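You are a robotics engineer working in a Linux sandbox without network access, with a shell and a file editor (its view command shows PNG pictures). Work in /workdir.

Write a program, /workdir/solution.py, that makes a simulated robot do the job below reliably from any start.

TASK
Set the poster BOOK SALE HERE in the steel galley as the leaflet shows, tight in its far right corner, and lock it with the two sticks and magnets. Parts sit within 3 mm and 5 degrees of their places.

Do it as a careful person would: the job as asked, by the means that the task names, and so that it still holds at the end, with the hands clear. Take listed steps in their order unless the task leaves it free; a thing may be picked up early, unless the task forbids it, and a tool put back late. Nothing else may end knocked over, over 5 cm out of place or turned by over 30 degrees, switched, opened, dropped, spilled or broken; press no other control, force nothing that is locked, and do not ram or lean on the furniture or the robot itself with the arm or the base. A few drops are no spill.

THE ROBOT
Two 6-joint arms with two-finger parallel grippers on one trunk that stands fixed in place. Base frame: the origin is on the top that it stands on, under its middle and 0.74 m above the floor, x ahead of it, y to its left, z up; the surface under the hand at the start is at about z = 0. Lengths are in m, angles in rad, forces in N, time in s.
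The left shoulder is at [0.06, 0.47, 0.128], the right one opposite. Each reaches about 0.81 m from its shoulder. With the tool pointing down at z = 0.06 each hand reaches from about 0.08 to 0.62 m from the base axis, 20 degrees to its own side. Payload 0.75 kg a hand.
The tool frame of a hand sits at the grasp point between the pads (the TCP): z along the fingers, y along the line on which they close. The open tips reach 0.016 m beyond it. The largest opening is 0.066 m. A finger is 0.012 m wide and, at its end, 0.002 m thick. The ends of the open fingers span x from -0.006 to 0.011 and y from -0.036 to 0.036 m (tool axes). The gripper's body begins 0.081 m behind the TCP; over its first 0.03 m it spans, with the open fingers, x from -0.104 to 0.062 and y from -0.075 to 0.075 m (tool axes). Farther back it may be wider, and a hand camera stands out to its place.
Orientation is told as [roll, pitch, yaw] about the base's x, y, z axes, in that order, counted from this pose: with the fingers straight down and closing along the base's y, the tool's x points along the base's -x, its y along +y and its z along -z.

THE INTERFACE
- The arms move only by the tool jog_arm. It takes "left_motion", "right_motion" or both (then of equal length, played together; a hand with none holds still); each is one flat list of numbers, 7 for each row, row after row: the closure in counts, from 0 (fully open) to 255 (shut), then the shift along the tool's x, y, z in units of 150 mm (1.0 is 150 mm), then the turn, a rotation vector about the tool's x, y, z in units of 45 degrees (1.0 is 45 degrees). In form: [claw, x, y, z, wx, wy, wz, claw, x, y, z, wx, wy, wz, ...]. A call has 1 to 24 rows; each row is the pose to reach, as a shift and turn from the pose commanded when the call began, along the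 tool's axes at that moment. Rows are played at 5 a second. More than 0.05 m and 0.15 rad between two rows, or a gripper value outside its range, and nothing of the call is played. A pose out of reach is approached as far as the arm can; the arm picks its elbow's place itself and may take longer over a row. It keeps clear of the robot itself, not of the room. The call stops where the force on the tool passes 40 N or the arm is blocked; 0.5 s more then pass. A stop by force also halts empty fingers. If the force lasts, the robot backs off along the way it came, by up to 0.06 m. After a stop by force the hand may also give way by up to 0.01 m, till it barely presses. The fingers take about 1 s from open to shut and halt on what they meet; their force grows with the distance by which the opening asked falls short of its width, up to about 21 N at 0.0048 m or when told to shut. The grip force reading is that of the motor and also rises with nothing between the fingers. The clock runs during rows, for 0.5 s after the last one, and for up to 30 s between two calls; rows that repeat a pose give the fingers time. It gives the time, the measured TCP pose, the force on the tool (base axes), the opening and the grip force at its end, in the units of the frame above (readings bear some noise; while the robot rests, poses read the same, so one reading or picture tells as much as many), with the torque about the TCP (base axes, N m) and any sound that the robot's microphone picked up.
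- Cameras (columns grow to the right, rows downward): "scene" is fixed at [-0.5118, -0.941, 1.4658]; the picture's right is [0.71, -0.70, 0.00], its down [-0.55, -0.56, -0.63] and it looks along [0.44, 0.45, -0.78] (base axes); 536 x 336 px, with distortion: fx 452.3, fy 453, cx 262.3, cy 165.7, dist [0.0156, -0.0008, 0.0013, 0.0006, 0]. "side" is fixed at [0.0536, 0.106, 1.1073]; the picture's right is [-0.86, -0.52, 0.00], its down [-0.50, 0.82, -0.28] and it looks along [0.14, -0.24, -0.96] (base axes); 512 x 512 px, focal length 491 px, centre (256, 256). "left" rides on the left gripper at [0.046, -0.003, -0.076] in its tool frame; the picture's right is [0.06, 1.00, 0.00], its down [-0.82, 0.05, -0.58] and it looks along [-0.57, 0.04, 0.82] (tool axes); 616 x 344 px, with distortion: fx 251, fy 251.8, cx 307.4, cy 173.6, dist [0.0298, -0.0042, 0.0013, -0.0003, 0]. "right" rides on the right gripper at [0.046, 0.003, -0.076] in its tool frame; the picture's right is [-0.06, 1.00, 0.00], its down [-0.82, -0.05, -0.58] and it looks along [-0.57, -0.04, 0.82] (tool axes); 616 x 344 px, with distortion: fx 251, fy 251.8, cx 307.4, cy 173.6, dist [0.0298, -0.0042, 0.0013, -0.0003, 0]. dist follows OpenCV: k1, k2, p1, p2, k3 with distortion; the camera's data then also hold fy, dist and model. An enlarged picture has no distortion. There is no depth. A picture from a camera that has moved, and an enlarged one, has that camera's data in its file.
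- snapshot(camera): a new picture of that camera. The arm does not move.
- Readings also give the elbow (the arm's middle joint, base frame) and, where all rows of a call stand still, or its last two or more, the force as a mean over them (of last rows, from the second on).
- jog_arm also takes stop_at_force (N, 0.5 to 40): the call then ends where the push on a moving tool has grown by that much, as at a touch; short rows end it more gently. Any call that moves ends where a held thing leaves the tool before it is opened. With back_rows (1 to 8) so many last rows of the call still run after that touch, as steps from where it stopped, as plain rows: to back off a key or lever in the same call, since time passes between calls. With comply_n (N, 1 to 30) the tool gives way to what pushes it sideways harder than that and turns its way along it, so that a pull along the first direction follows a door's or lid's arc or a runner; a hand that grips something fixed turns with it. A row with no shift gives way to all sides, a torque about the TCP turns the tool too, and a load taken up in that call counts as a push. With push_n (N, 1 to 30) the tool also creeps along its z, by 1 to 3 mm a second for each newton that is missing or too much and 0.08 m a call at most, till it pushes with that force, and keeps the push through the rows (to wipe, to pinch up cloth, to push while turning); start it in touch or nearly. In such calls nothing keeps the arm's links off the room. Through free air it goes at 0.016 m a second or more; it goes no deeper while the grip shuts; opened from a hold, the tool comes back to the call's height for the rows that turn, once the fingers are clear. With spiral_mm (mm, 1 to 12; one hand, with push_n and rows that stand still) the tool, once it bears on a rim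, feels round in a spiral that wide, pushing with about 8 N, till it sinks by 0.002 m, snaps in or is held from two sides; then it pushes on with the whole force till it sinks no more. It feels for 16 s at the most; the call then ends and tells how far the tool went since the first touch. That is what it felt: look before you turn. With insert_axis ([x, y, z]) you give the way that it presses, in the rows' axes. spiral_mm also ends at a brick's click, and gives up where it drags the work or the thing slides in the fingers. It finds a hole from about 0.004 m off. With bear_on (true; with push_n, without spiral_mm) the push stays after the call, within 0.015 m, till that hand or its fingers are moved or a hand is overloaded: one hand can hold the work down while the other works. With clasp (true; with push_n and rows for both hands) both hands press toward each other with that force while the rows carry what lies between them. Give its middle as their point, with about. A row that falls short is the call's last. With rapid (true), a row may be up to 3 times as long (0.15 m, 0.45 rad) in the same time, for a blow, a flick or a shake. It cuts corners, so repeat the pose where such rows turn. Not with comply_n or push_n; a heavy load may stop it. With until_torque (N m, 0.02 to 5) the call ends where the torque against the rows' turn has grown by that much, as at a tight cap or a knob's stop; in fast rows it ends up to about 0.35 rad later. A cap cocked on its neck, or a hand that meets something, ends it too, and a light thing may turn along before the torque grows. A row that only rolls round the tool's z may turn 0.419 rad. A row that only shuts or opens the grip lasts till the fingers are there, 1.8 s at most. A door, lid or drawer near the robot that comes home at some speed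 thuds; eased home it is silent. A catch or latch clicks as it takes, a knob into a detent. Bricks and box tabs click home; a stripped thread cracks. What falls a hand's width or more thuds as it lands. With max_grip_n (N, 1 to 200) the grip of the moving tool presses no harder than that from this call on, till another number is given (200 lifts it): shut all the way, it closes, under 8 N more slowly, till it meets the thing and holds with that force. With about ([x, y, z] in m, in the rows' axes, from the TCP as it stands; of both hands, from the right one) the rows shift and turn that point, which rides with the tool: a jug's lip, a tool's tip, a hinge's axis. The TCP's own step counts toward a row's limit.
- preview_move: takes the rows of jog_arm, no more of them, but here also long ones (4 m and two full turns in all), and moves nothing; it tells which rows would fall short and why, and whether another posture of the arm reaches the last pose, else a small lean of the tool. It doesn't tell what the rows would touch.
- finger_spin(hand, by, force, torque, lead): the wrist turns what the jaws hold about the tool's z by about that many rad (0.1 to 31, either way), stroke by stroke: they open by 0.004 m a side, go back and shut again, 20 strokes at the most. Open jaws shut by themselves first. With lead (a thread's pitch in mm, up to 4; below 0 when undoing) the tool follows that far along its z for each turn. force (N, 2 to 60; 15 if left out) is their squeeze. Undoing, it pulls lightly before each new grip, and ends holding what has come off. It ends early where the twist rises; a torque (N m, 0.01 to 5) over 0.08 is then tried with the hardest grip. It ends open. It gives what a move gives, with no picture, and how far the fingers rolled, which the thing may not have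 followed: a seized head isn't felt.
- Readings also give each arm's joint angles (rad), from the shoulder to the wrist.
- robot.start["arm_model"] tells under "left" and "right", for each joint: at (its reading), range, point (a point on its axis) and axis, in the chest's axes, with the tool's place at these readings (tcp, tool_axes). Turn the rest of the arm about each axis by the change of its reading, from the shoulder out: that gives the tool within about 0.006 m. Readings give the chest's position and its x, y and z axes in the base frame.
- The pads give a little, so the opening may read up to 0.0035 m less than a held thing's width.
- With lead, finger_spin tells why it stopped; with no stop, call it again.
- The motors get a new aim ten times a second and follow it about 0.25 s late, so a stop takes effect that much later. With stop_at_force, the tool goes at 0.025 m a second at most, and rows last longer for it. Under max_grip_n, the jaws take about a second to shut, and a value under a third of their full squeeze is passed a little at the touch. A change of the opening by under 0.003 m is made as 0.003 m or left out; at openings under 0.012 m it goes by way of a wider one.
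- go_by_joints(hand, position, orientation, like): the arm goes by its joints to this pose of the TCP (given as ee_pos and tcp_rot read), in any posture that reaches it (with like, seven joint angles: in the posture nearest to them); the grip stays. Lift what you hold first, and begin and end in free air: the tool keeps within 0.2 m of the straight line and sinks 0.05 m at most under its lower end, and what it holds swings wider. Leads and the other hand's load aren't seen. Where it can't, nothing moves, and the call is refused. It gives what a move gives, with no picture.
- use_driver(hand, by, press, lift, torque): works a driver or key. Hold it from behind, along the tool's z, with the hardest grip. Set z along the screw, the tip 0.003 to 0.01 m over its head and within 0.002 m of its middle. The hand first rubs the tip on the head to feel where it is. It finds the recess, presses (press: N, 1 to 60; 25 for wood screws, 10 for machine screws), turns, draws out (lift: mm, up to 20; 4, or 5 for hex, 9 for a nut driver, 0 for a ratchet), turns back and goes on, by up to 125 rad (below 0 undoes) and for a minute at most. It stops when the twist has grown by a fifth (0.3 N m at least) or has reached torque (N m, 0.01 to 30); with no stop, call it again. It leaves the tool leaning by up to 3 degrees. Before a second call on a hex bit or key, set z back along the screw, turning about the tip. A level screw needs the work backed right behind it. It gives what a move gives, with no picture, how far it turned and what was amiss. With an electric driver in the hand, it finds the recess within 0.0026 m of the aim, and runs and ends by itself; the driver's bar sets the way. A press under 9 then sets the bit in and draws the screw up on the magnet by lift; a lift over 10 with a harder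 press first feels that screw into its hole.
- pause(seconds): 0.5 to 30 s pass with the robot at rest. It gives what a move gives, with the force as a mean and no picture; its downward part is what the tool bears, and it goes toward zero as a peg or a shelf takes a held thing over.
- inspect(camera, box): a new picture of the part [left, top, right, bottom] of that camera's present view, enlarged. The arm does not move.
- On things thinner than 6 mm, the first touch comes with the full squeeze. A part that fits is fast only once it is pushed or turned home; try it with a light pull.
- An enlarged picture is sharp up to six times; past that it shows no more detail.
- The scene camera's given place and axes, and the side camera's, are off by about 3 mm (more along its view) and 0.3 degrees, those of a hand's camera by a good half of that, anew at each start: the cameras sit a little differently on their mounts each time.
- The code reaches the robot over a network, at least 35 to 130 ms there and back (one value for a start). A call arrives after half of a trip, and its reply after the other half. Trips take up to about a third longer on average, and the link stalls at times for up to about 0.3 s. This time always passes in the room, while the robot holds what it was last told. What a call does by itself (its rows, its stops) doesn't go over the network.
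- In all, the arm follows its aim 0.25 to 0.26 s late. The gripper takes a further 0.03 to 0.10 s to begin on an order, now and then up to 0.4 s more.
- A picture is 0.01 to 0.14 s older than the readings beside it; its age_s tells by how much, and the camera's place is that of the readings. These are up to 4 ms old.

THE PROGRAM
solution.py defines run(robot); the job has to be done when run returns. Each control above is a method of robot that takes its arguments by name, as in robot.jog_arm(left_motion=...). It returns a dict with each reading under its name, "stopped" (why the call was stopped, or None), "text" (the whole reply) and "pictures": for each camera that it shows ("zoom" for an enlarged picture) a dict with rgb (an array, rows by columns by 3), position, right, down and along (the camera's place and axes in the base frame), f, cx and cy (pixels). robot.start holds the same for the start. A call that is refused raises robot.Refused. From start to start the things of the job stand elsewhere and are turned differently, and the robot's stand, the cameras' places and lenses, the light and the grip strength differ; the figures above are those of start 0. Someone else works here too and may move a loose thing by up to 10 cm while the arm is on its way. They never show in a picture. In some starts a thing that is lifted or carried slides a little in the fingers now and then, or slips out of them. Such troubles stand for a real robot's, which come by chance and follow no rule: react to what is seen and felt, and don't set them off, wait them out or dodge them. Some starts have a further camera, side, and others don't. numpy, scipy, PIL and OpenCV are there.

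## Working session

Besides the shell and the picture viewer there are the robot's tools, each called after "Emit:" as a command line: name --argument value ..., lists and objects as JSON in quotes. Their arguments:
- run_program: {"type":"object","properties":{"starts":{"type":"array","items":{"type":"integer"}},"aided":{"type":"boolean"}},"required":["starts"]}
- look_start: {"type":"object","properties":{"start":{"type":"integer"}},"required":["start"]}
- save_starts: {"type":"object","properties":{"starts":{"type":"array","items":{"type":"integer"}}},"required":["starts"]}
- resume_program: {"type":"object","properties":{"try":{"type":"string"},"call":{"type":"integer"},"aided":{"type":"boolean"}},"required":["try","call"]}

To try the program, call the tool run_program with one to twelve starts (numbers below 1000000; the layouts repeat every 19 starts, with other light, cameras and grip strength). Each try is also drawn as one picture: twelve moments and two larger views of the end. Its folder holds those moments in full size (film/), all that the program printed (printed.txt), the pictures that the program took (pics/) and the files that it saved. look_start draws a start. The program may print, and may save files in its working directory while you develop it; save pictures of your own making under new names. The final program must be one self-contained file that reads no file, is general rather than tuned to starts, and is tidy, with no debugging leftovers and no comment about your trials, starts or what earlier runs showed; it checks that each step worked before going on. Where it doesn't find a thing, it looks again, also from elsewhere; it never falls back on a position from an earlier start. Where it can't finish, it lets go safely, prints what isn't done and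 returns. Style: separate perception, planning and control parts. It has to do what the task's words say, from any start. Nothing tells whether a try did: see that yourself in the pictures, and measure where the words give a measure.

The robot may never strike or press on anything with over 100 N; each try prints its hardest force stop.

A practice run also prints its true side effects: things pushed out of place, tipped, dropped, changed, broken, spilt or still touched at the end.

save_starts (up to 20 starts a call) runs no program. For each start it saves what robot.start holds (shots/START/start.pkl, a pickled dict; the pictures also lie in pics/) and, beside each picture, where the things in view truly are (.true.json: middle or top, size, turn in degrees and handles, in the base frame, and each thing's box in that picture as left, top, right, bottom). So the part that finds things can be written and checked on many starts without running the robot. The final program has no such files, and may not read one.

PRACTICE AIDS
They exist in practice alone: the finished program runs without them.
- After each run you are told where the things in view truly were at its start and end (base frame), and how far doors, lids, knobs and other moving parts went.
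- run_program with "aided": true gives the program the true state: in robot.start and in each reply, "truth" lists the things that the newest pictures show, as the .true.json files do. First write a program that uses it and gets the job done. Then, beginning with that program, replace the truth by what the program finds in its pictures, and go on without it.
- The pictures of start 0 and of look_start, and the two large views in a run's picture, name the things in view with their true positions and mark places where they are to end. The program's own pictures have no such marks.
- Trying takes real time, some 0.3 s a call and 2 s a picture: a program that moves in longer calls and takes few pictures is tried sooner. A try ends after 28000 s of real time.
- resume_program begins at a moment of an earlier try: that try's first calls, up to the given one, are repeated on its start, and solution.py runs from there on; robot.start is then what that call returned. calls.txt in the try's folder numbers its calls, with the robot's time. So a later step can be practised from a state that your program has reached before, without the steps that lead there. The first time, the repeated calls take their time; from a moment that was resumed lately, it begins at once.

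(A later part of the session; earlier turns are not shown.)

```bash
cd /workdir && cat src/5_scene.py
```

```text
# ======================================================================================
# Perception: the scene, from many pictures
# ======================================================================================

@dataclass
class Shot:
    """A hand camera's picture, with the joint readings and the finger gap that go with it."""
    picture: dict
    model: ArmModel
    q: np.ndarray
    gap: float

    def view(self):
        view = View(self.picture, self.model.mount, self.gap)
        view.T = self.model.true_pose(self.q) @ self.model.mount
        return view


class Scene:
    """What is known of the galley, the board, the leaflet and the loose parts."""

    def __init__(self):
        self.galley = self.board = None
        self.leaflet = []
        self.parts = []
        self.lost = []  # parts that have left their places and have not been found again

    def set_galley(self, T):
        self.galley = Body("galley", T, shape=GALLEY)
        self.board = Body("board", T @ BOARD_FROM_GALLEY, shape=BOARD_SHAPE)

    def chocks(self):
        return Body("chocks", self.galley.T, shape=CHOCKS)

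    def fixtures(self):
        return [self.galley, self.chocks(), self.board]

    def obstacles(self, *but):
        fixed = [self.galley, self.chocks(), *self.leaflet] if self.galley else []
        return fixed + [part for part in self.parts if part not in but]

    def level(self, points, margin=0.0):
        """The height of the ground under points; the board and the galley count margin wider."""
        on_board = (np.abs(apply(inv(self.board.T), points)[..., :2]) < BOARD_SHAPE.size[:2] / 2 + margin).all(-1)
        return np.where(self.in_galley(points, margin), FLOOR_Z, np.where(on_board, BOARD_Z, 0.0))

    def in_galley(self, points, margin=0.0):
        local = apply(inv(self.galley.T), points)[..., :2] - np.array([-DEPTH, WIDTH]) * MM / 2
        return (np.abs(local) < np.array([DEPTH, WIDTH]) * MM / 2 + margin).all(-1)

    def around(self, *but):
        return [part for part in self.parts if part not in but] + self.fixtures()

    @staticmethod
    def clearance(part, others):
        """How far the part could sink till it met something; below zero if it lies too deep."""
        points = apply(part.T, part.shape.core)
        far = cast_rays(part.centre + 4 * EZ, points, others)[0]
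        return min(4 * (far.min() - 1), points[:, 2].min()) - SKIN

    def laid_flat(self, part):
        """The part's pose set square on the ground, if it nearly is so and all on one level; else None."""
        T = part.squared()
        corners = apply(T, part.shape.corners)
        levels = np.r_[self.level(corners, 2 * MM), self.level(corners, -2 * MM)]
        if self.in_galley(part.centre, -3 * MM) and self.in_galley(corners, 3 * MM).all():
            levels = np.array([FLOOR_Z])
        sink = corners[:, 2].min() - levels[0]
        doubt = np.sqrt(np.diag(part.cov))
        lift = np.abs((part.corners() - corners)[:, 2]).max()
        if np.ptp(levels) == 0 and abs(sink) < 2.5 * MM + 2 * doubt[2] and lift < 2.5 * MM + doubt[2]:
            return shifted(T, -sink * EZ)
        return None

    def expectation(self, part):
        """Where a part is expected in a new picture: mean and covariance."""
        flat = self.laid_flat(part)
        if flat is None:
            return part.T, part.cov + spread(1, 1, 1, 1)
        keep, drift = np.array([1, 1, 0, 0, 0, 1]), 0.15 if self.in_galley(part.centre) else 1
        return flat, part.cov * np.outer(keep, keep) + spread(drift, 0.2, 0.4, drift)

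    def disturb(self, points):
        """Notes that the hand has worked at these points, so that the parts about them may have shifted."""
        for part in self.parts:
            distance = norm(part.corners()[:, None] - points, axis=2).min()
            shift = 1.5 if distance < 0.04 else 0.5 * (distance < 0.2)
            part.cov = part.cov + spread(shift, 0, 0, shift)

    def doubt_everything(self):
        for part in self.parts:
            part.cov = part.cov + spread(2, 0, 0, 2)

    def observe(self, view):
        """Fits the camera and the parts in its view; drops parts that are gone and adds new ones."""
        shares = {part: view.share_seen(part, self.around(part)) for part in self.parts
                  if view.pixels_per_mm(part.centre) > 0.6}
        shares = {part: share for part, share in shares.items() if share > 0.2}
        for part in self._track(view, shares):
            sharpness = view.sharpness(part.centre)
            if sharpness > min(0.6, 0.9 * part.sharpest) and shares[part] > 0.5:
                self._check(view, part, shares[part])
                part.sharpest = max(part.sharpest, sharpness)
        self.discover(view)

    def _track(self, view, shares):
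        """Fits the camera and the parts together; a part follows the picture as far as that can be trusted."""
        near, fitted = list(shares), []
        expected = [self.expectation(part) for part in near]
        biases = [spread(1, 0.1, 0.1, 1) * 0.2 / view.sharpness(part.centre) ** 3 / shares[part] for part in near]
        for part, (mean, _) in zip(near, expected):
            part.T = mean
        galley, board = (Body(body.kind, body.T, shape=body.shape) for body in (self.galley, self.board))
        prior = block_diag(spread(2, 2, 0.3, 0.3), spread(0.01, 0.01, 0.01, 0.01), spread(1, 0.1, 0.01, 0.2),
                           *[cov + bias for (_, cov), bias in zip(expected, biases)])
        rest = [part for part in self.parts if part not in near] + [self.chocks()]
        result = fit(view, [galley, board, *near], rest, (12, 8, 5, 3), prior)
        for i, (part, (mean, cov), bias) in enumerate(zip(near, expected, biases), 2):
            change, part.score = offset(part.T, mean), result.score[i]
            gain = cov @ np.linalg.inv(cov + bias) * np.clip(4 * part.score - 1.6, 0, 1)
            if part.score > 0.65 and change @ np.linalg.solve(cov + bias, change) > 16:
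                part.cov = result.covs[i] + bias
            else:
                part.T, part.cov = moved(mean, gain @ change), cov - gain @ (cov + bias - result.covs[i]) @ gain.T
            if result.count[i] > 15:
                fitted.append(part)
        return fitted

    def _check(self, view, part, share):
        """Makes sure that a part in clear view is where, what and which way up it is thought to be."""
        others, flat = self.around(part), self.laid_flat(part) is not None
        if part.score < 0.7 or not flat:
            self._seek(view, part, others)
        if part.score < 0.5:
            if (READER.correlation(view, part) < 0.6 if part.shape.letter else view.colour_share(part, others) < 0.75):
                self.lose(part)
        elif part.shape.letter:
            if share > 0.8 and view.sharpness(part.centre) > 0.9:
                self._proofread(view, part)
                if part.kind in ("S", "H") and not self.in_galley(part.centre):
                    self._weigh(view, part, part.T @ planar((0, 0, 0), np.pi), others)
        elif part.shape.is_bar:
            slid = Body(part.kind, part.T, self.expectation(part)[1])
            if slide_to_ends(view, slid, others, 60 * MM):
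                fit_alone(view, slid, others, 1)
                part.adopt(slid)
            if part.belief < 2:
                self._weigh(view, part, self._rolled(part), others)

    def _seek(self, view, part, others):
        """Searches farther for the part's pose."""
        free = Body(part.kind, part.T, spread(6, 8, 10, 8))
        fit_alone(view, free, others, 5)
        starts = [free.T, part.T, self._rolled(part)] if part.shape.is_bar else [free.T]
        best = max((self.rested(view, Body(part.kind, T), others) for T in starts), key=self._merit)
        margin = 0.1 if self.laid_flat(part) is not None else 0.02
        if best.score > 0.55 and self._merit(best) > self._merit(part) + margin:
            part.adopt(best)

    def _merit(self, part):
        """How likely a fitted pose is: lying flat is the rule, and hovering is not possible."""
        if self.laid_flat(part) is not None:
            return part.score + 0.1 + 0.05 * (tilt_of(part.T) < 30 * DEG)
        others = [body for body in self.around() if body.kind != part.kind or not overlap(body, part)]
        return part.score - np.clip(abs(self.clearance(part, others)) / (20 * MM) - 0.1, 0, 0.3)

    def rested(self, view, part, others):
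        """The part slid along its line of sight onto the ground, flat or as it leans, whichever fits better."""
        ray = (part.centre - view.eye) / (view.eye[2] - part.centre[2])
        T = part.squared()
        depth = apply(T, part.shape.corners)[:, 2].min() - self.level(part.centre)
        flat = Body(part.kind, shifted(T, depth * ray), spread(4, 0.2, 0.4, 4))
        leaning = Body(part.kind, shifted(part.T, self.clearance(part, others) * ray), spread(4, 1.5, 5, 4))
        for way in (flat, leaning):
            fit_alone(view, way, others, 3)
        return max(flat, leaning, key=self._merit)

    @staticmethod
    def _proofread(view, block):
        match, letter, pose = READER.read(view, block.T, 0)[0]
        if match > max(0.7, READER.correlation(view, block) + 0.08):
            block.kind, block.shape, block.T = letter, SHAPES[letter], pose

    def _rolled(self, bar):
        """A lying bar stood up, or a standing one laid down."""
        T = max((bar.T @ frame(expm(roll * DEG * EX)) for roll in (90, -90)), key=lambda T: T[2, 2])
        corners = apply(T, bar.shape.corners)
        return shifted(T, (self.level(corners) - corners[:, 2]).max() * EZ)

    def _weigh(self, view, part, rival, others):
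        """Gathers evidence between the part's pose and a rival one, and keeps the likelier."""
        ways = [Body(part.kind, T, spread(2, 2, 2, 1)) for T in (part.T, rival)]
        for way in ways:
            way.T, way.cov = self.expectation(way)
            fit_alone(view, way, others, 3 * part.shape.is_bar)
        part.belief += (ways[0].score - ways[1].score) * view.pixels_per_mm(part.centre) ** 2
        if part.belief < 0:
            part.adopt(ways[1])
            part.belief = -part.belief

    def lose(self, part):
        if part in self.parts:
            self.parts.remove(part)
        self.lost.append(part)

    def discover(self, view):
        found = find_blocks(view, self.parts, self.fixtures())
        found += find_coloured(view, self.parts + found + [self.chocks()], [self.galley, self.board])
        for part in found:
            if any((np.abs(apply(inv(sheet.T), part.centre) - sheet.shape.boxes[0].mean(0))
                    < sheet.shape.size / 2 + [0, 0, 0.1]).all() for sheet in self.leaflet):
                continue
            part = max(part, self.rested(view, part, self.around()), key=self._merit)
            part.sharpest = view.sharpness(part.centre)
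            self.parts.append(part)
            alike = [other for other in self.lost if other.kind == part.kind]
            if alike:
                self.lost.remove(min(alike, key=lambda other: norm(other.centre - part.centre)))

    def measure_load(self, view, tool, load):
        """Fits the held part, whose pose is told in the tool frame, and hides it from later fits."""
        axes, others, best = block_diag(tool[:3, :3], tool[:3, :3]), self.around(), None
        for shift, turn in ((0, 0), (0, 12), (0, -12), (8, 0), (-8, 0), (0, 25), (0, -25), (0, 40), (0, -40)):
            slip = frame(expm(turn * DEG * EY), FINGERTIP + shift * MM * EX) @ frame(p=-FINGERTIP)
            doubt = np.r_[np.array([4, 0.7, 2.5]) * MM, np.array([1.5, 5, 1.5]) * DEG]
            body = Body(load.kind, tool @ slip @ load.T, axes @ np.diag(doubt ** 2) @ axes.T)
            if body.shape.is_bar:
                slide_to_ends(view, body, others, 20 * MM)
            fit_alone(view, body, others, 3)
            if best is None or body.score > max(best.score + 0.08, 0.6):
                best = body
            if best.score > 0.78:
                break
        load.score = best.score
        if best.score > 0.55:
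            load.T = inv(tool) @ best.T
        view.free &= 1 - cv2.dilate(view.silhouette([Body(load.kind, tool @ load.T)]), np.ones((9, 9), np.uint8))

    def find_leaflet(self, views):
        """Notes the stretch of the board's far side behind which paper stands."""
        slope = self.board.T @ frame(expm(LEAFLET_LEAN * EY), (BOARD_SHAPE.size[0] / 2 + LEAFLET_GAP, 0, -BOARD_Z))
        run = np.arange(-0.47, 0.47, 0.01)
        points = apply(slope, [[(0, y, z) for z in (0.02, 0.03, 0.04, 0.05)] for y in run])
        votes = np.zeros(len(run))
        for view in views:
            pixels = view.project(points)
            r, _, b = np.moveaxis(view.sample(pixels), -1, 0)
            seen = view.sees(pixels) & (np.abs(points[..., 1] - view.eye[1]) < 0.5 * view.eye[2])
            votes += (seen * np.where(r - b < 0.2 * r, 1, -1)).sum(1)
        paper = run[np.convolve(np.sign(votes), np.ones(7), "same") > 2]
        if len(paper):
            box = np.array([(0, paper[0] - 0.03, 0), (0.25, paper[-1] + 0.03, 0.31)]) / MM
            self.leaflet = [Body("leaflet", slope, shape=Shape(TABLE, [box]))]


class Calibration:
    """Kalman filter over the errors of both arms' joint readings and the poses of the galley and the board."""

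    PLANAR = np.eye(6)[:, [0, 1, 5]]

    def __init__(self, scene, models):
        self.scene, self.models = scene, models
        joints = np.r_[np.array([1, 1, 1, 2.5, 2.5, 2.5]) * DEG, np.full(6, 0.004)]
        self.cov = np.diag(np.r_[joints, joints, 0.03, 0.03, 0.1, 0.015, 0.015, 0.05] ** 2)
        self.cov[24:, 24:] += np.kron([[0, 1], [1, 1]], self.cov[24:27, 24:27])

    def add(self, shot, reaches, correction=np.eye(4)):
        """Learns from a picture, starting from its pose so corrected; tells whether its edges were found."""
        scene, model, q, view = self.scene, shot.model, shot.q, shot.view()
        first, mean = 12 * self.models.index(model), view.T
        J = model.jacobian(model.true_angles(q), mean[:3, 3])
        H = np.zeros((18, 30))
        H[:6, first:first + 12] = np.c_[J, J * (q - model.zero)]
        H[6:, 24:] = block_diag(self.PLANAR, self.PLANAR)
        prior = H @ self.cov @ H.T + block_diag(spread(1, 1, 0.15, 0.15), *[spread(0.02, 0.02, 0.01, 0.01)] * 2)
        means = [mean, scene.galley.T, scene.board.T]
        bodies = [Body(body.kind, body.T, shape=body.shape) for body in (scene.galley, scene.board)]
        view.T = correction @ mean
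        result = fit(view, bodies, [scene.chocks(), *scene.parts], reaches, prior, means)
        if result.count @ result.score < max(0.4 * result.count.sum(), 20):
            return False
        gain = self.cov @ H.T @ np.linalg.inv(prior)
        change = gain @ np.concatenate([offset(thing.T, mean) for thing, mean in zip([view, *bodies], means)])
        self.cov = self.cov - gain @ (prior - result.cov) @ gain.T
        for i, each in enumerate(self.models):
            each.errors = each.errors + change[12 * i:12 * i + 12]
        scene.galley.T = moved(scene.galley.T, self.PLANAR @ change[24:27])
        scene.board.T = moved(scene.board.T, self.PLANAR @ change[27:])
        return True


def calibrate(scene, surveys):
    """Learns the arms' errors and the galley's pose; a survey is an arm's shots and where it saw the galley."""
    models = [shots[0].model for shots, _ in surveys]
    scene.set_galley(surveys[0][1])
    calibration = Calibration(scene, models)
    for shots, galley in surveys:
        used = 0
        for shot in shots:
            correction = np.eye(4) if used else scene.galley.T @ inv(galley)
            used += calibration.add(shot, (24, 16, 10, 6, 3, 3) if used < 4 else (14, 8, 5, 3), correction)
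    calibration = Calibration(scene, models)
    for shots, _ in surveys:
        for shot in shots:
            calibration.add(shot, (6, 4, 3))
```

```bash
cd /workdir && cat src/6_planning.py
```

```text
# ======================================================================================
# Planning
# ======================================================================================

POSTER = ("BOOK", "SALE", "HERE")
FAR, RIGHT = EX, -EY  # in the galley's frame
HOVER = 48 * MM  # from how far above a grasp or a push the hand looks and comes down
MARGIN = 2.5 * MM  # the least room wanted beside a finger


@dataclass(eq=False)
class Slot:
    """A part's place in the galley's frame, and the directions in which it has to lie tight."""
    name: str
    kind: str
    T: np.ndarray
    tight: tuple


def leaflet_steps():
    """The slots in the order in which the leaflet fills them."""
    slots = []

    def add(name, kind, x, y, yaw, tight=(FAR, RIGHT)):
        place = np.array([x * MM, y * MM, -SHAPES[kind].corners[:, 2].min()])
        slots.append(Slot(name, kind, planar(place, yaw * DEG), tight))

    for row, word in enumerate(POSTER):
        if row:
            add(f"the strip after {POSTER[row - 1]}", "strip", 4 - 50 * row, 60, 90)
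        for i, letter in enumerate(word):
            add(f"letter {i + 1} ({letter}) of {word}", letter, -21 - 50 * row, 15 + 30 * i, -90)
    add("the foot stick", "foot stick", -152, 59, 90)
    add("the side stick", "side stick", -70, 130, 0)
    add("the foot magnet", "magnet", -173, 59, 90, (FAR,))
    add("the side magnet", "magnet", -70, 151, 0, (RIGHT,))
    return slots


def like_poses(kind, T):
    """The poses in which a part looks as it does at T."""
    return [T] if kind in GLYPHS and kind != "O" else [T, T @ planar((0, 0, 0), np.pi)]


def misfit(scene, slot, part):
    """The part's offset from the slot, in the galley's axes."""
    T = inv(scene.galley.T) @ part.T
    return min((offset(T, place) for place in like_poses(slot.kind, slot.T)), key=lambda d: norm(d[3:]))


def occupants(scene, slots):
    """For each slot, the part that lies flat in it or a short push away from it."""
    found = {}
    for slot in slots:
        best = 24 * MM
        for part in scene.parts:
            if part.kind == slot.kind and part not in found.values():
                d = misfit(scene, slot, part)
                if norm(d[:2]) < best and abs(d[2]) < 3 * MM and norm(d[3:5]) < 8 * DEG and abs(d[5]) < 20 * DEG:
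                    best, found[slot] = norm(d[:2]), part
    return found


def looseness(scene, slot, part, direction):
    """How far the part's hindmost corner has yet to go in that direction."""
    d = misfit(scene, slot, part)
    across = np.abs(np.cross(direction, EZ) @ slot.T[:3, :3]) @ part.shape.size
    return -d[:3] @ direction + abs(d[5]) * across / 4


def intruders(scene, slot, filled):
    """The parts that lie in the galley where the hand needs room for the slot."""
    points = apply(scene.galley.T @ slot.T, SHAPES[slot.kind].core)
    return [part for part in scene.parts if part not in filled.values() and scene.in_galley(part.centre, 15 * MM)
            and distance_to(points, [part]) < 28 * MM]


def tool_pose(tip, yaw, lean):
    """The tool with its fingertips at tip, its camera looking toward yaw and its fingers leaning that way."""
    R = expm(yaw * EZ) @ expm(-lean * EY) @ TOOL_DOWN
    return frame(R, tip - R @ FINGERTIP)


def finger_points():
    points = []
    for z in np.r_[16:-14:-2.5, -14:-73:-8] * MM:
        ring = np.array([[np.interp(-z, -FINGER_RINGS[:, 0, 2], FINGER_RINGS[:, i, axis]) for axis in range(3)]
                         for i in (0, 1, 3, 2, 0)])
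        for a, b in zip(ring, ring[1:]):
            count = int(np.ceil(norm(b - a) / (3 * MM if z > -14 * MM else 10 * MM)))
            points += list(np.linspace(a, b, count, endpoint=False))
    return np.array(points)


FINGER_POINTS = finger_points()
HAND_POINTS = np.vstack([box_surface(box, 16 * MM) for box in HAND_BOXES])


def distance_to(points, bodies):
    """The least distance from the points to the bodies and the robot's columns, up to 30 mm."""
    least = 30 * MM
    low, high = points.min(0) - least, points.max(0) + least
    for body in bodies:
        corners = body.corners()
        if (corners.max(0) > low).all() and (corners.min(0) < high).all():
            local = apply(inv(body.T), points[points[:, 2] < corners[:, 2].max() + 30 * MM])
            for box in body.shape.solids[body.shape.solids[:, 1, 2] > 0]:
                beyond = np.maximum(box[0] - local, local - box[1])
                least = (norm(np.maximum(beyond, 0), axis=1) + np.minimum(beyond.max(1), 0)).min(initial=least)
    for x, y, radius, height in COLUMNS:
        if (low[:2] - radius < (x, y)).all() and (high[:2] + radius > (x, y)).all():
            least = min(least, np.maximum(norm(points[:, :2] - (x, y), axis=1) - radius, points[:, 2] - height).min())
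    return least


def shortfall(value, wanted):
    return (max(wanted - value, 0) / wanted) ** 2


def posture_cost(model, T):
    """Grows as the arm nears the end of its reach or of a joint's range; infinite beyond."""
    q = model.readings_for(T)
    if q is None:
        return np.inf
    stretch = model.stretch(model.pose(q))
    room = min((q - model.limits[:, 0]).min(), (model.limits[:, 1] - q).min(), q[4] - 0.15)
    if stretch > 0.589 or room < 0.09:
        return np.inf
    return 2 * (max(stretch - 0.53, 0) / 0.05) ** 3 + 2 * shortfall(room, 0.3)


def cheapest(options, first_cost, complete):
    """The best completed option; complete gives a plan with a cost no lower than the option's first cost."""
    best = None
    for cost, option in sorted(((first_cost(option), option) for option in options), key=lambda pair: pair[0]):
        if cost >= (best.cost if best else 60):
            break
        plan = complete(option, cost)
        if plan and plan.cost < (best.cost if best else 60):
            best = plan
    return best


@dataclass
class Grasp:
    """A way to hold a part: the tool's pose in the part's frame, and the part's width between the pads."""
    T: np.ndarray
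    width: float
    cost: float

    @property
    def lean(self):
        return np.arctan2(-self.T[2, 0], -self.T[2, 2])


def grasps_of(part):
    """Grasps from above; a bar is held off its middle, so that the camera sees both of its ends."""
    shape, centre = part.shape, 0.0
    if shape.letter:
        ways, height, shifts = [(0, 42 * MM, 0), (np.pi / 2, 30 * MM, 1.5)], 11 * MM, {0: 0, -6: 0.7, 6: 0.7}
    elif shape.is_bar:
        ways, height, shifts = [(0, shape.size[1], 0)], 8.5 * MM, {0: 0, -12: 0.7, 25: 2.5, 50: 4}
        centre = 35 * MM - shape.size[0] / 2
    else:
        ways, height, shifts = [(0, 8 * MM, 0)], 19 * MM, {0: 0}
    for (yaw, width, cost), flip, lean, shift in itertools.product(ways, (0, np.pi), range(-28, 46, 7), shifts):
        tip = (centre + shift * MM) * expm((yaw + flip) * EZ)[:, 0] + (shape.corners[:, 2].min() + height) * EZ
        yield Grasp(tool_pose(tip, yaw + flip, lean * DEG), width, cost + shifts[shift] + (lean / 28) ** 2)


class Planner:
    """Chooses the hand, the grasp, the push and the route that leave the most room."""

    def __init__(self, scene, arms):
        self.scene, self.arms = scene, arms
        self.failures = []  # true tool poses at which a step did not work

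    def finger_room(self, T, gap, obstacles):
        return distance_to(apply(T, np.vstack(on_both_fingers(FINGER_POINTS, gap))), obstacles)

    def hand_cost(self, T, gap, obstacles):
        """Grows as the hand's body nears anything, or the fingertips the ground."""
        hand, tips = apply(T, HAND_POINTS), apply(T, np.vstack(on_both_fingers(FINGER_RINGS[0], gap)))
        room = min(distance_to(hand, obstacles), (hand[:, 2] - self.scene.level(hand)).min())
        above = (tips[:, 2] - self.scene.level(tips, 2 * MM)).min()
        return 16 * shortfall(room, 12 * MM) + 10 * shortfall(above, 3 * MM)

    def approach_cost(self, arm, hover):
        """Favours the hand that is there already, and what has not failed before."""
        def apart(A, B):
            d = offset(A, B)
            return norm(d[:3]) / 0.1 + norm(d[3:]) / 0.4

        return 0.8 * min(apart(hover, arm.pose), 1) + sum(2 * np.exp(-apart(hover, T)) for T in self.failures)

    # ---- carrying

    def transfer(self, parts, slot):
        """The best way to bring one of the parts to the slot, at once or by way of a free spot."""
        place = self.scene.galley.T @ slot.T
        tight = [self.scene.galley.T[:3, :3] @ direction for direction in slot.tight]
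        direct = self._carry(parts, like_poses(slot.kind, place), tight)
        if direct and direct.cost < 5:
            return direct
        relay = self._relay(parts, place, tight)
        return min(filter(None, (direct, relay)), key=lambda plan: plan.cost, default=None)

    def _relay(self, parts, place, tight):
        best, kind = None, parts[0].kind
        for spot in self.free_spots(parts[0])[:6]:
            staged = Body(kind, spot)
            onward = self._carry([staged], like_poses(kind, place), tight, parts)
            first = onward and self._carry(parts, like_poses(kind, spot), [])
            if first:
                first.cost += onward.cost + 3
                best = first if best is None or first.cost < best.cost else best
                if best.cost < 9:
                    break
        return best

    def set_aside(self, part):
        """The best way to take a part out of the galley."""
        spots = [T for T in self.free_spots(part) if not self.scene.in_galley(T[:3, 3])]
        return self._carry([part], spots[:8], [])

    def free_spots(self, part):
        """Poses at which the part can be set down with room around it, those nearest the middle first."""
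        scene, spots = self.scene, []
        around = box_surface(np.array([-part.shape.size, part.shape.size]) / 2, 10 * MM)
        for x, y in itertools.product(np.arange(0.13, 0.46, 0.03), np.arange(-0.27, 0.28, 0.03)):
            for yaw in (-90, 0, 90, 180) if part.shape.letter else (90, 0):
                T = planar((x, y, scene.level(np.array([x, y, 0])) - part.shape.corners[:, 2].min()), yaw * DEG)
                points = apply(T, around)
                flat = np.ptp(np.r_[scene.level(points, 8 * MM), scene.level(points, -8 * MM)]) == 0
                clings = part.kind == "magnet" and scene.in_galley(T[:3, 3])
                if flat and not clings and distance_to(points, scene.obstacles(part)) > 28 * MM:
                    spots.append((np.hypot(x - 0.27, y) + 0.04 * (yaw != -90), T))
        chosen = []
        for _, T in sorted(spots, key=lambda spot: spot[0]):
            if all(norm(offset(T, other) * [10, 10, 0, 0, 0, 1]) > 0.8 for other in chosen):
                chosen.append(T)
        return chosen

    def _carry(self, parts, places, tight, absent=()):
        reach = {}

        def reach_cost(arm, grasp, T):
            key = (id(arm), id(grasp), id(T))
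            if key not in reach:
                reach[key] = posture_cost(arm.model, shifted(T @ grasp.T, HOVER * EZ))
            return reach[key]

        def first_cost(option):
            arm, part, grasp, place = option
            cost = grasp.cost + bool(tight) * (max(grasp.lean / DEG - 14, 0) / 8) ** 2 + reach_cost(arm, grasp, place)
            if cost < np.inf:
                cost += reach_cost(arm, grasp, part.T)
            if cost < np.inf:
                cost += self.approach_cost(arm, self.above(part, grasp))
            return cost

        def complete(option, cost):
            arm, part, grasp, place = option
            pick = part.T @ grasp.T
            room = self.finger_room(pick, grasp.width + 10 * MM, self.scene.obstacles(part, *absent))
            gap = min(grasp.width + np.clip(5 * MM + room, 6 * MM, 24 * MM), FULL_GAP)
            cost += 20 * shortfall((5 * MM + room) / 2, 6 * MM)
            cost += self.hand_cost(pick, gap, self.scene.obstacles(*absent))
            landing = self.landing(part, grasp, place, tight)
            return Transfer(arm, cost + landing.cost, self.above(part, grasp), part, grasp, gap, place, tight)

        grasps = list(grasps_of(parts[0]))
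        return cheapest(itertools.product(self.arms, parts, grasps, places), first_cost, complete)

    @staticmethod
    def above(part, grasp):
        return shifted(part.T @ grasp.T, HOVER * unit(part.T[:3, 2] + EZ))

    def landing(self, part, grasp, place, tight):
        """How to set a held part down: slid home where no finger is in the way, else with room left for it."""
        closing = (place @ grasp.T)[:3, 1]
        blocked = sum((d for d in tight if abs(d @ closing) > 0.7 and part.kind != "magnet"), np.zeros(3))
        slide = sum(tight, np.zeros(3)) - blocked
        gap, obstacles = max(grasp.width + 6 * MM, 15 * MM), self.scene.obstacles(part)
        rest, room = None, -np.inf
        for standoff in np.array([10, 12, 14, 16, 19]) * MM:
            trial = shifted(place, -standoff * blocked)
            more = self.finger_room(trial @ grasp.T, gap, obstacles)
            if room < MARGIN + 0.5 * MM and more > room + 0.4 * MM:
                rest, room = trial, more
        cost = 12 * shortfall(room, MARGIN) + self.hand_cost(rest @ grasp.T, gap, obstacles)
        low = shifted(rest @ grasp.T, 4 * MM * EZ - (10 if part.shape.is_bar else 7) * MM * slide)
        return SimpleNamespace(rest=rest, slide=slide, gap=gap, cost=cost, low=low, hover=shifted(low, 40 * MM * EZ))

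    def landing_of(self, arm, load, plan):
        """The landing for the part as it now sits in the hand; where its place is ruled out, a free spot."""
        grasp = Grasp(inv(load.T), plan.grasp.width, 0)

        def priced(place, tight):
            landing = self.landing(plan.part, grasp, place, tight)
            landing.cost += posture_cost(arm.model, landing.hover)
            return landing

        best = priced(plan.place, plan.tight)
        best.cost += 20 * plan.setbacks ** 2
        if best.cost > 25:
            spots = [T for spot in self.free_spots(plan.part)[:16] for T in like_poses(load.kind, spot)]
            best = min([best] + [priced(spot, []) for spot in spots], key=lambda landing: landing.cost)
        return best

    # ---- pushing

    def push(self, slot, direction, filled):
        """The best way to push a slot's part tight, through the parts that lie behind it."""
        last = slot
        for other in filled:
            line = apply(inv(other.T), slot.T[:3, 3] + (other.T[:3, 3] - slot.T[:3, 3]) @ direction * direction)
            if (np.abs(line[:2]) < SHAPES[other.kind].size[:2] / 2).all() \
                    and (other.T[:3, 3] - last.T[:3, 3]) @ direction < 0:
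                last = other
        part, galley, sideways = filled[last], self.scene.galley.T, np.cross(EZ, direction)
        depth, width = (np.abs(d @ last.T[:3, :3]) @ part.shape.size for d in (direction, sideways))
        aside = np.clip((slot.T[:3, 3] - last.T[:3, 3]) @ sideways, *np.array([-1, 1]) * max(width / 2 - 30 * MM, 0))
        end = last.T[:3, 3] - depth / 2 * direction + (aside + misfit(self.scene, last, part)[:3] @ sideways) * sideways
        travel = (end - apply(inv(galley), part.corners())) @ direction
        height = (4.5 if part.shape.letter else 3.2) * MM
        end, forward = apply(galley, [*end[:2], height]), galley[:3, :3] @ direction
        start = end - (travel.max() + 7 * MM) * forward
        snug = galley[:3, :3] @ (sum(last.tight) @ sideways * sideways)
        widest = np.clip(width - 2 * abs(aside) - 14 * MM, 0, 60 * MM)

        def pose(tip, lean, gap):
            T = tool_pose(tip, np.arctan2(forward[1], forward[0]), lean * DEG)
            return shifted(T, 5 * MM * T[:3, 0] * [1, 1, 0] + 5 * MM * np.sin(lean * DEG) * EZ)

        def first_cost(option):
            arm, lean, gap = option
            hover = shifted(pose(start, lean, gap), HOVER * EZ)
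            return (max(posture_cost(arm.model, hover), posture_cost(arm.model, pose(end, lean, gap)))
                    + ((lean - 27) / 15) ** 2 + 1 - gap / max(widest, MM) + self.approach_cost(arm, hover))

        def complete(option, cost):
            arm, lean, gap = option
            first, final = pose(start, lean, gap), pose(end + MM * snug, lean, gap)
            moving = [filled[slot], part]
            room = min(self.finger_room(first, gap, self.scene.obstacles()),
                       self.finger_room(shifted(final, -4 * MM * forward), gap, self.scene.obstacles(*moving)))
            cost += 8 * shortfall(room, 3.5 * MM) + self.hand_cost(first, gap, self.scene.obstacles())
            return Push(arm, cost, shifted(first, HOVER * EZ), {each: filled[each] for each in (slot, last)},
                        forward, first, final, gap)

        gaps = {0.0} | {gap for gap in (widest, 0.6 * widest) if gap > 13 * MM}
        return cheapest(itertools.product(self.arms, range(22, 47, 4), gaps), first_cost, complete)

    # ---- looking and travelling

    def viewpoint(self, arm, point, height, yaw, lean):
        """A pose for a picture of the point, drawn toward the shoulder till it is in easy reach."""
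        ahead = expm(yaw * EZ)[:, 0]
        tip = np.r_[point[:2], height] + (0.02 - height * np.tan(max(lean, 0))) * ahead
        inward = unit((arm.model.shoulder + 0.2 * EX - tip) * [1, 1, 0])
        for step in np.arange(0, 0.25, 0.02):
            T = tool_pose(tip + step * inward, yaw, lean)
            if posture_cost(arm.model, T) < 1 and distance_to(apply(T, HAND_POINTS), self.scene.obstacles()) > 25 * MM:
                return T
        return None

    def inspection(self, part, attempt):
        """A close look down on the part, from another side at each attempt."""
        looks = []
        for arm, yaw, lean in itertools.product(self.arms, (0, 90, -90, 180), (-20, 0)):
            T = self.viewpoint(arm, part.centre, 0.085, yaw * DEG, lean * DEG)
            if T is not None:
                astray = norm((apply(T, FINGERTIP) - part.centre)[:2])
                looks.append(Look(arm, (astray / 0.03) ** 2 + lean / 40 + self.approach_cost(arm, T), T))
        return sorted(looks, key=lambda look: look.cost)[attempt % min(len(looks), 6)] if looks else None

    def route(self, arm, goal, load=None):
        """Poses from the arm's own to the goal, above the parts and around the leaflet and the mast."""
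        model, obstacles = arm.model, self.scene.obstacles()
        points = np.vstack([HAND_POINTS[::3], *on_both_fingers(FINGER_RINGS.reshape(-1, 3), arm.gap)])
        if load:
            points = np.vstack([points, apply(load.T, load.shape.corners)])
        safe = max([part.corners()[:, 2].max() for part in self.scene.parts] + [0.034]) + 17 * MM

        def raised(T):
            return shifted(T, max(safe - apply(T, points)[:, 2].min(), 0) * EZ)

        ends = [raised(arm.pose), raised(goal)]
        a, b = (model.readings_for(T) for T in ends)
        if a is None or b is None:
            return None
        rough = [model.true_pose(q) for q in np.linspace(a, b, 7)]
        steps = np.abs([offset(A, B) for A, B in zip(rough, rough[1:])])
        count = int(6 * max(norm(steps[:, :3], axis=1).max() / 0.04, norm(steps[:, 3:], axis=1).max() / 0.135)) + 1
        best = (-np.inf, None)
        for bend in np.array([0, -30, 30, -60, 60, -100, 100]) * MM:
            way = [raised(shifted(model.true_pose(a + share * (b - a)), bend * np.sin(np.pi * share) * EX))
                   for share in np.arange(1, count) / count]
            if all(model.readings_for(T) is not None for T in way):
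                room = min([distance_to(apply(T, points), obstacles) for T in way] + [15 * MM])
                best = max(best, (room, [ends[0], *way, ends[1], goal]), key=lambda pair: pair[0])
                if room >= 15 * MM:
                    break
        return best[1]


@dataclass
class Look:
    arm: "Arm"
    cost: float
    hover: np.ndarray


@dataclass
class Transfer(Look):
    part: Body
    grasp: Grasp
    gap: float
    place: np.ndarray
    tight: list
    setbacks: int = 0


@dataclass
class Push(Look):
    parts: dict
    direction: np.ndarray
    start: np.ndarray
    end: np.ndarray
    gap: float
```

```bash
cd /workdir && cat src/7_control.py src/8_job.py
```

```text
# ======================================================================================
# Control
# ======================================================================================

class Interrupted(Exception):
    """A move was stopped, or cannot be made."""


class JointLag:
    """How far each soft joint rests from its command: it sags, and friction holds it back. Learns as the arm moves."""

    STIFFNESS = np.array([140, 115, 190, 40, 70, 19])  # N m per rad

    def __init__(self):
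        # Per joint, in mrad: sag per m of gravity's lever, friction, friction per m of that lever, a constant.
        self.weights = np.array([[0, 3.2, 0, 0], [34.8, 7, 19.5, 0], [16.3, 0, 22, 0], [120, 2.8, 0, 0],
                                 [60, 4.5, 0, 0], [0, 4, 0, 0]]) * 1e-3
        doubt = np.array([[0, 1, 0, 0.5], [4, 2, 4, 2], [3, 2, 4, 2], [60, 1, 30, 1], [60, 1, 30, 1], [0, 1, 0, 1]])
        self.covs = np.array([np.diag((row * 1e-3) ** 2) for row in doubt])

    @staticmethod
    def _terms(model, q, directions):
        T, axes, points = model.chain(q)
        levers = np.array([(np.cross(mass - points, -EZ) * axes).sum(1) for mass in (points[2], points[4], T[:3, 3])])
        levers[0, 2:] = 0
        lever = np.array([0.3, 1, 0.3]) @ levers
        return np.c_[lever, -directions, -directions * np.abs(lever), np.ones(6)]

    def command(self, model, q, directions, force):
        """The pose to command for the joints to come to q in these directions, pushing with that force."""
        lag = (self._terms(model, q, directions) * self.weights).sum(1)
        torques = model.jacobian(q, apply(model.pose(q), FINGERTIP))[:3].T @ force
        return model.pose(q - lag + torques / self.STIFFNESS)

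    def learn(self, model, q, directions, miss):
        terms = self._terms(model, q, directions)
        for j in np.flatnonzero((np.abs(directions) == 1) & (np.abs(miss) < 0.02)):
            cov = self.covs[j] + np.diag([0, 1e-8, 1e-8, 2e-8])
            gain = cov @ terms[j] / (terms[j] @ cov @ terms[j] + 0.002 ** 2)
            self.weights[j] += gain * miss[j]
            self.covs[j] = cov - np.outer(gain, terms[j] @ cov)


class Arm:
    """Moves one arm to true poses and takes pictures with its camera."""

    ROW_SHIFT, ROW_TURN, ROWS_PER_CALL = 0.048, 0.145, 24

    def __init__(self, robot, hand):
        self.robot, self.hand = robot, hand
        self.model, self.lag = ArmModel(hand, robot.start), JointLag()
        self._read(robot.start)
        camera = camera_pose(robot.start["pictures"][hand])
        self.model.read_mount = self.model.mount = inv(self.model.pose(self.q)) @ camera
        self.command, self.directions, self.claw = None, np.zeros(6), 0

    @property
    def pose(self):
        return self.model.true_pose(self.q)

    def _read(self, reply):
        R = Rotation.from_euler("xyz", reply[f"{self.hand}_tcp_rot"]).as_matrix() @ TOOL_DOWN
        q = self.model.solve(frame(R, reply[f"{self.hand}_ee_pos"]))
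        self.q = np.array(reply[f"{self.hand}_joint angles"])[ArmModel.JOINTS] if q is None else q
        self.gap = reply[f"{self.hand}_finger_gap"]

    def shoot(self):
        picture = self.robot.snapshot(camera=self.hand)["pictures"][self.hand]
        q = self.model.solve(camera_pose(picture) @ inv(self.model.read_mount))
        self.q = self.q if q is None else q
        return Shot(picture, self.model, self.q, self.gap)

    def _play(self, commands):
        """Plays commanded poses as rows, with more rows between them where they lie too far apart."""
        poses = [self.command]
        for T in commands:
            last, d = poses[-1], offset(T, poses[-1])
            count = int(max(norm(d[:3]) / self.ROW_SHIFT, norm(d[3:]) / self.ROW_TURN)) + 1
            poses += [moved(last, d * (i + 1) / count) for i in range(count)]
        for batch in np.array_split(poses[1:], -(-(len(poses) - 1) // self.ROWS_PER_CALL)):
            steps = [inv(self.command) @ T for T in batch]
            rows = [[self.claw, *step[:3, 3] / 0.15, *logm(step[:3, :3]) / (45 * DEG)] for step in steps]
            try:
                reply = self.robot.jog_arm(**{f"{self.hand}_motion": np.ravel(rows).round(6).tolist()})
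            except self.robot.Refused as refusal:
                raise Interrupted(str(refusal)) from refusal
            self._read(reply)
            self.command = frame(orthonormal(batch[-1][:3, :3]), batch[-1][:3, 3])
            if reply["stopped"]:
                self.command = None
                raise Interrupted(reply["stopped"])

    def take_command(self):
        """Makes the commanded pose known: rises into free air, then goes there by the joints."""
        self.directions = np.zeros(6)
        here = self.model.pose(self.q)
        rise = max(0.075 - self.pose[2, 3], 0)
        if rise > 5 * MM:
            self.command = here
            try:
                self._play([shifted(here, (rise + 10 * MM) * EZ)])
            except Interrupted:
                pass
        target = self.lag.command(self.model, self.q, self.directions, np.zeros(3))
        angles = Rotation.from_matrix(target[:3, :3] @ TOOL_DOWN).as_euler("xyz")
        self.command = None
        try:
            reply = self.robot.go_by_joints(hand=self.hand, position=target[:3, 3].tolist(),
                                            orientation=angles.tolist(), like=np.insert(self.q, 2, 0).tolist())
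        except self.robot.Refused as refusal:
            raise Interrupted(str(refusal)) from refusal
        self._read(reply)
        self.command = target

    def grip(self, gap):
        self.claw = int(round(255 * np.clip(1 - gap / FULL_GAP, 0, 1)))
        self._play([self.command])

    def follow(self, poses, gap=None, force=None, pace=0.042):
        """Moves along straight lines through the poses, pace a row; with a force, it ends in touch and presses."""
        if gap is not None:
            self.claw = int(round(255 * np.clip(1 - gap / FULL_GAP, 0, 1)))
        model, none = self.model, np.zeros(3)
        way = [self.pose]
        for T in poses:
            last, d = way[-1], offset(T, way[-1])
            count = int(np.ceil(max(norm(d[:3]) / pace, norm(d[3:]) / 0.14) - 0.02))
            way += [moved(last, d * (i + 1) / count) for i in range(count)]
        if len(way) > 1 and norm(offset(way[-1], way[-2]) * [1, 1, 1, 0.3, 0.3, 0.3]) > 12 * MM:
            way.insert(-1, moved(way[-2], 0.75 * offset(way[-1], way[-2])))
        angles = [self.q] + [model.readings_for(T) for T in way[1:]]
        if any(q is None for q in angles):
            raise Interrupted("out of reach")
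        commands, directions = [self.command], np.zeros(6)
        for before, q in zip(angles, angles[1:]):
            directions = np.clip((q - before) / 0.002, -1, 1)
            preload = self.lag.command(model, before, directions, none)
            if norm(offset(preload, commands[-1])[:3]) > 5 * MM:
                commands.append(preload)
            commands.append(self.lag.command(model, q, directions, none))
        commands.append(self.lag.command(model, angles[-1], directions, none if force is None else force))
        if force is not None:
            commands.append(commands[-1])
        commands.append(self.lag.command(model, angles[-1], np.zeros(6), none))
        self._play(commands[1:])
        if force is None and norm(self.miss(way[-1])) < 6 * MM:
            self.lag.learn(model, self.q, directions, self.q - angles[-1])

    def miss(self, T):
        """How far the fingertips are from where they would be at T."""
        return apply(self.pose, FINGERTIP) - apply(T, FINGERTIP)

    def reach(self, T, tolerance, gap=None):
        """Goes straight to a pose and corrects till the fingertips are within the tolerance, or nearly."""
        for attempt in range(4):
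            self.follow([T], gap)
            miss = norm(self.miss(T))
            if (miss < tolerance and norm(offset(T, self.pose)[3:]) < DEG) or (attempt and miss > 6 * MM):
                break
        if miss > tolerance + 3 * MM:
            raise Interrupted("something is in the hand's way")

    def descend(self, T, hover, gap=None):
        """Comes down from above, lining up first where the fingers are still clear of everything."""
        self.reach(moved(T, 0.5 * offset(hover, T)), 2.5 * MM, gap)
        self.reach(T, 1.5 * MM)


# ======================================================================================
# The job
# ======================================================================================

class Stuck(Exception):
    """The job cannot be finished."""


class Job:
    """Looks, does the first step of the leaflet that is not yet right, and looks again."""

    TIGHT, STILL_TIGHT, ALLOWED = 1.2 * MM, 1.9 * MM, 2.6 * MM

    def __init__(self, robot):
        self.arms = [Arm(robot, "right"), Arm(robot, "left")]
        self.scene = Scene()
        self.planner = Planner(self.scene, self.arms)
        self.slots = leaflet_steps()
        self.done = set()
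        self.tries = Counter()
        self.carrying = None  # the transfer under way
        self.load = None  # the held part, in the tool frame
        self.looked_from = None  # the hand and the pose of the latest look, while nothing has moved since
        self.approaches = 0
        self.surveyed = False
        self.reached = 0  # how many of the slots have been right so far

    # ---- moving about and looking

    def travel(self, arm, goal, gap=None):
        self.looked_from = None
        if arm.command is None:
            arm.take_command()
        if norm(offset(goal, arm.pose) * [1, 1, 0.5, 0.1, 0.1, 0.1]) > 0.08:
            arm.model.local_fix = np.eye(4)
        route = self.planner.route(arm, goal, self.load)
        if route is None:
            raise Interrupted("no route")
        if route[0][2, 3] > arm.pose[2, 3] + 10 * MM:
            arm.follow(route[:1])
        arm.follow(route[1:], gap)

    def park(self, arm):
        home = tool_pose(arm.model.shoulder + [0.2, 0, 0.06], 0, 0)
        if norm(offset(home, arm.pose)[:3]) > 0.04:
            self.travel(arm, home, FULL_GAP)

    def go(self, arm, goal):
        """Brings one hand to a pose, with the other out of its way."""
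        self.park(self.arms[1 - self.arms.index(arm)])
        self.travel(arm, goal, None if self.load else FULL_GAP)

    def look(self, arm):
        arm.model.local_fix = np.eye(4)
        view = arm.shoot().view()
        expected = view.T
        if self.load:
            self.scene.measure_load(view, arm.pose, self.load)
        self.scene.observe(view)
        arm.model.local_fix = view.T @ inv(expected)
        self.looked_from = arm

    def visit(self, arm, viewpoints):
        """Goes to each (point, height, yaw, lean) in turn that the hand can reach."""
        for point, height, yaw, lean in viewpoints:
            pose = self.planner.viewpoint(arm, point, height, yaw * DEG, lean * DEG)
            if pose is not None:
                self.go(arm, pose)
                yield arm

    @staticmethod
    def sweep(arm, x=0.3, facing=-90, height=0.235):
        side = arm.model.side
        return [(np.array([x, side * y]), height, facing * side, -10) for y in np.arange(0.56, -0.05, -0.075)]

    def survey(self):
        """Finds the galley, learns the arms' errors on it, and finds the parts."""
        scene, shots, found = self.scene, {}, {}
        for arm in self.arms:
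            shots[arm] = []
            for x in (0.3, 0.42, 0.18):
                shots[arm] += [arm.shoot() for _ in self.visit(arm, self.sweep(arm, x))][::-1]
                found[arm], quality = find_galley(shot.view() for shot in shots[arm])
                if quality > 0.2:
                    break
            else:
                raise Stuck("the galley is not to be seen")
            middle, side = apply(found[arm], [-DEPTH * MM / 2, WIDTH * MM / 2, 0]), arm.model.side
            around = [(middle, 0.13, -90 * side, 5), (middle + 0.05 * EX, 0.08, -80 * side, 30),
                      (middle + 0.06 * EX, 0.09, 0, 25), (middle, 0.15, 0, -10), (middle, 0.11, 90 * side, -20)]
            shots[arm][3:3] = [arm.shoot() for _ in self.visit(arm, around)]
            tips = [(View(shot.picture, arm.model.mount, shot.gap), shot.gap) for shot in shots[arm][:10]]
            arm.model.mount = shifted(arm.model.mount, measure_mount(tips))
        calibrate(scene, [(shots[arm], found[arm]) for arm in self.arms])
        everything = [shot for arm in self.arms for shot in shots[arm]]
        scene.find_leaflet(shot.view() for shot in everything)
        for shot in everything:
            scene.observe(shot.view())
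        scene.lost.clear()
        self.surveyed = True

    def search_near(self, part):
        """Looks all round the place from which a part has gone."""
        for arm in sorted(self.arms, key=lambda arm: norm(arm.model.shoulder - part.centre))[:1]:
            ways = [(0, 0, 0.12), (0, 0, 0.2), (-0.08, 0, 0.17), (0, 0.09, 0.17), (0.08, 0, 0.17), (0, -0.09, 0.17)]
            facing = -60 * arm.model.side
            for _ in self.visit(arm, [(part.centre + [dx, dy, 0], height, facing * (i % 2), -5)
                                      for i, (dx, dy, height) in enumerate(ways)]):
                self.look(arm)
                if part not in self.scene.lost:
                    return
        self.scene.lost.remove(part)

    def search_everywhere(self, kind):
        """Goes over the table again, lower and from elsewhere, till a loose part of that kind shows."""
        for x, facing in ((0.42, -90), (0.18, -90), (0.3, 90), (0.5, 0), (0.3, 0), (0.12, 0)):
            for arm in self.arms:
                for _ in self.visit(arm, self.sweep(arm, x, facing, 0.15)):
                    self.look(arm)
                    if self.loose(kind):
                        return
        raise Stuck(f"no {kind} is to be found")

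    # ---- what is to be done next

    def filled(self):
        return occupants(self.scene, self.slots[:self.reached + 1])

    def loose(self, kind):
        placed = self.filled().values()
        return [part for part in self.scene.parts if part.kind == kind and part not in placed]

    def next_plan(self):
        """The first slot that is not known to be right and a plan for it; no slot when all are."""
        for number, slot in enumerate(self.slots):
            if number > self.reached:
                self.reached = number
                if slot.kind == "magnet" and self.slots[number - 1].kind != "magnet":
                    self.scene.doubt_everything()
                    return self.next_plan()
            filled = self.filled()
            part = filled.get(slot)
            if part is None:
                self.done.discard(slot)
                return slot, self.fetch_plan(slot, filled)
            slack = [looseness(self.scene, slot, part, direction) for direction in slot.tight]
            d = misfit(self.scene, slot, part)
            pushes = self.tries[slot, "push"]
            limit = self.ALLOWED if pushes >= 4 else self.STILL_TIGHT if slot in self.done else self.TIGHT
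            astray = len(slot.tight) == 1 and norm(np.cross(slot.tight[0], d[:3] * [1, 1, 0])) > limit + 0.6 * MM
            if astray or (max(slack) > limit and pushes >= 7):
                return slot, self.planner.transfer([part], slot)
            if max(slack) > limit:
                return slot, self.planner.push(slot, slot.tight[np.argmax(slack)], filled)
            if np.trace(part.cov[:2, :2]) > (1.6 * MM) ** 2 and self.tries[slot, "look"] < 4:
                return slot, self.planner.inspection(part, self.tries[slot, "look"])
            self.done.add(slot)
        if self.reached < len(self.slots):
            self.reached = len(self.slots)
            self.scene.doubt_everything()
            return self.next_plan()
        return None, None

    def fetch_plan(self, slot, filled):
        in_the_way = intruders(self.scene, slot, filled)
        if len(in_the_way) == 1 and in_the_way[0].kind == slot.kind:
            return self.planner.transfer(in_the_way, slot)
        if in_the_way:
            return min(filter(None, map(self.planner.set_aside, in_the_way)), key=lambda plan: plan.cost, default=None)
        if not self.loose(slot.kind):
            self.search_everywhere(slot.kind)
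        return self.planner.transfer(self.loose(slot.kind), slot)

    # ---- doing it

    def pick(self, plan):
        arm, part = plan.arm, plan.part
        arm.descend(part.T @ plan.grasp.T, plan.hover, plan.gap)
        arm.grip(0)
        if not -5 * MM < arm.gap - plan.grasp.width < 3 * MM:
            arm.grip(plan.gap)
            raise Interrupted("the grasp missed")
        miss = arm.miss(part.T @ plan.grasp.T) @ arm.pose[:3, :3]
        self.load = Body(part.kind, shifted(inv(plan.grasp.T), -miss * [1, 0, 1]))
        self.carrying = plan
        self.scene.parts.remove(part)
        arm.follow([plan.hover])

    def deliver(self):
        """Carries the held part over its place, looks at both, and sets it down."""
        plan, load, arm = self.carrying, self.load, self.carrying.arm
        for attempt in range(4):
            landing = self.planner.landing_of(arm, load, plan)
            if attempt and norm(offset(landing.hover, arm.pose) * [1, 1, 0.5, 0.1, 0.1, 0.1]) < 15 * MM:
                break
            self.go(arm, landing.hover)
            self.check_load()
            self.look(arm)
        plan.setbacks += 1
        arm.descend(landing.low, landing.hover)
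        self.check_load()
        home = shifted(landing.rest @ inv(load.T), 2 * MM * landing.slide)
        arm.follow([shifted(home, 2.5 * MM * EZ), shifted(home, -2 * MM * EZ)], force=landing.slide - EZ, pace=6 * MM)
        self.let_go(landing.rest, landing.gap)
        self.withdraw(arm)

    def check_load(self):
        if self.carrying.arm.gap < self.carrying.grasp.width - 5.5 * MM:
            raise Interrupted("the part has slipped out")

    def let_go(self, T, gap):
        part, arm = self.carrying.part, self.carrying.arm
        part.T, part.cov = T, spread(2, 0.5, 1, 2)
        self.scene.parts.append(part)
        self.scene.disturb(part.corners())
        self.carrying = self.load = None
        arm.grip(gap)

    def push(self, slot, plan):
        arm = plan.arm
        arm.descend(plan.start, plan.hover, plan.gap)
        force = min(1 + self.tries[slot, "push"], 4) + 5 * any(each.kind == "magnet" for each in plan.parts)
        arm.follow([shifted(plan.end, 1.5 * MM * plan.direction)], force=force * plan.direction, pace=7 * MM)
        for each, part in plan.parts.items():
            along = self.scene.galley.T[:3, :3] @ misfit(self.scene, each, part)[:3] @ plan.direction
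            part.T, part.cov = shifted(part.T, -along * plan.direction), spread(2, 0.5, 1, 3)
        self.scene.disturb(np.vstack([part.corners() for part in plan.parts.values()]))
        self.withdraw(arm, -6 * MM * plan.direction)

    def withdraw(self, arm, back=np.zeros(3)):
        """Lifts the hand off the work, opens it and looks at the result."""
        clear = shifted(arm.pose, back)
        arm.follow([clear, shifted(clear, 25 * MM * EZ), shifted(clear, HOVER * EZ)])
        arm.grip(FULL_GAP)
        self.look(arm)

    def step(self):
        """Does one thing toward the goal; tells whether the goal is reached."""
        if not self.surveyed:
            self.survey()
        elif self.load:
            self.deliver()
        elif self.scene.lost:
            self.search_near(self.scene.lost[0])
        else:
            slot, plan = self.next_plan()
            if slot is None:
                return True
            if plan is None or self.tries[slot, "all"] > 30:
                raise Stuck(f"no way was found to set {slot.name}")
            self.carry_out(slot, plan)
        return False

    def carry_out(self, slot, plan):
        """Goes above the work and looks; acts only on a plan that was made from such a look."""
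        near = norm(offset(plan.hover, plan.arm.pose) * [1, 1, 0.5, 0.1, 0.1, 0.1]) < 25 * MM
        if type(plan) is Look or not (near and self.looked_from is plan.arm):
            self.approaches += 1
            self.tries[slot, "all"] += self.approaches > 4
            self.tries[slot, "look"] += type(plan) is Look
            self.go(plan.arm, plan.hover)
            self.look(plan.arm)
            return
        self.approaches, self.looked_from = 0, None
        self.tries[slot, "all"] += 1
        self.tries[slot, "push"] = self.tries[slot, "push"] + 1 if isinstance(plan, Push) else 0
        self.tries[slot, "look"] = 0
        try:
            if isinstance(plan, Push):
                self.push(slot, plan)
            else:
                self.pick(plan)
        except Interrupted:
            self.planner.failures.append(plan.hover)
            raise

    def recover(self):
        """After a setback: brings the hands up, and finds out what they hold and what has changed."""
        for arm in self.arms:
            low = arm.pose[2, 3] < 0.06
            if low:
                self.scene.disturb(apply(arm.pose, FINGERTIP)[None])
            if arm.command is None:
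                arm.take_command()
            elif low:
                arm.follow([shifted(arm.pose, HOVER * EZ)])
            holder = self.carrying and self.carrying.arm is arm
            if holder and arm.gap < self.carrying.grasp.width - 5.5 * MM:
                self.carrying.part.T = arm.pose @ self.load.T
                self.scene.lose(self.carrying.part)
                self.carrying = self.load = None
            elif holder or not (low and self.surveyed):
                continue
            arm.grip(FULL_GAP)
            self.look(arm)

    def work(self):
        setbacks, shaken = 0, True
        while setbacks < 40:
            try:
                if shaken:
                    self.recover()
                shaken = False
                if self.step():
                    return
            except Interrupted as reason:
                print("Setback:", reason)
                setbacks, shaken = setbacks + 1, True
        raise Stuck("too many setbacks")

    def retire(self):
        """Sets down what is still held, on a free spot, and draws the hands back."""
        for _ in range(4):
            try:
                self.recover()
                if self.load:
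                    self.carrying.setbacks = 9
                    self.deliver()
                for arm in self.arms:
                    self.park(arm)
                return
            except Interrupted as reason:
                print("Setback:", reason)


def run(robot):
    job = Job(robot)
    try:
        job.work()
        print("The poster is set and locked.")
    except Stuck as reason:
        print(f"Stopped: {reason}. Not done:", ", ".join(slot.name for slot in job.slots if slot not in job.done))
    job.retire()
```

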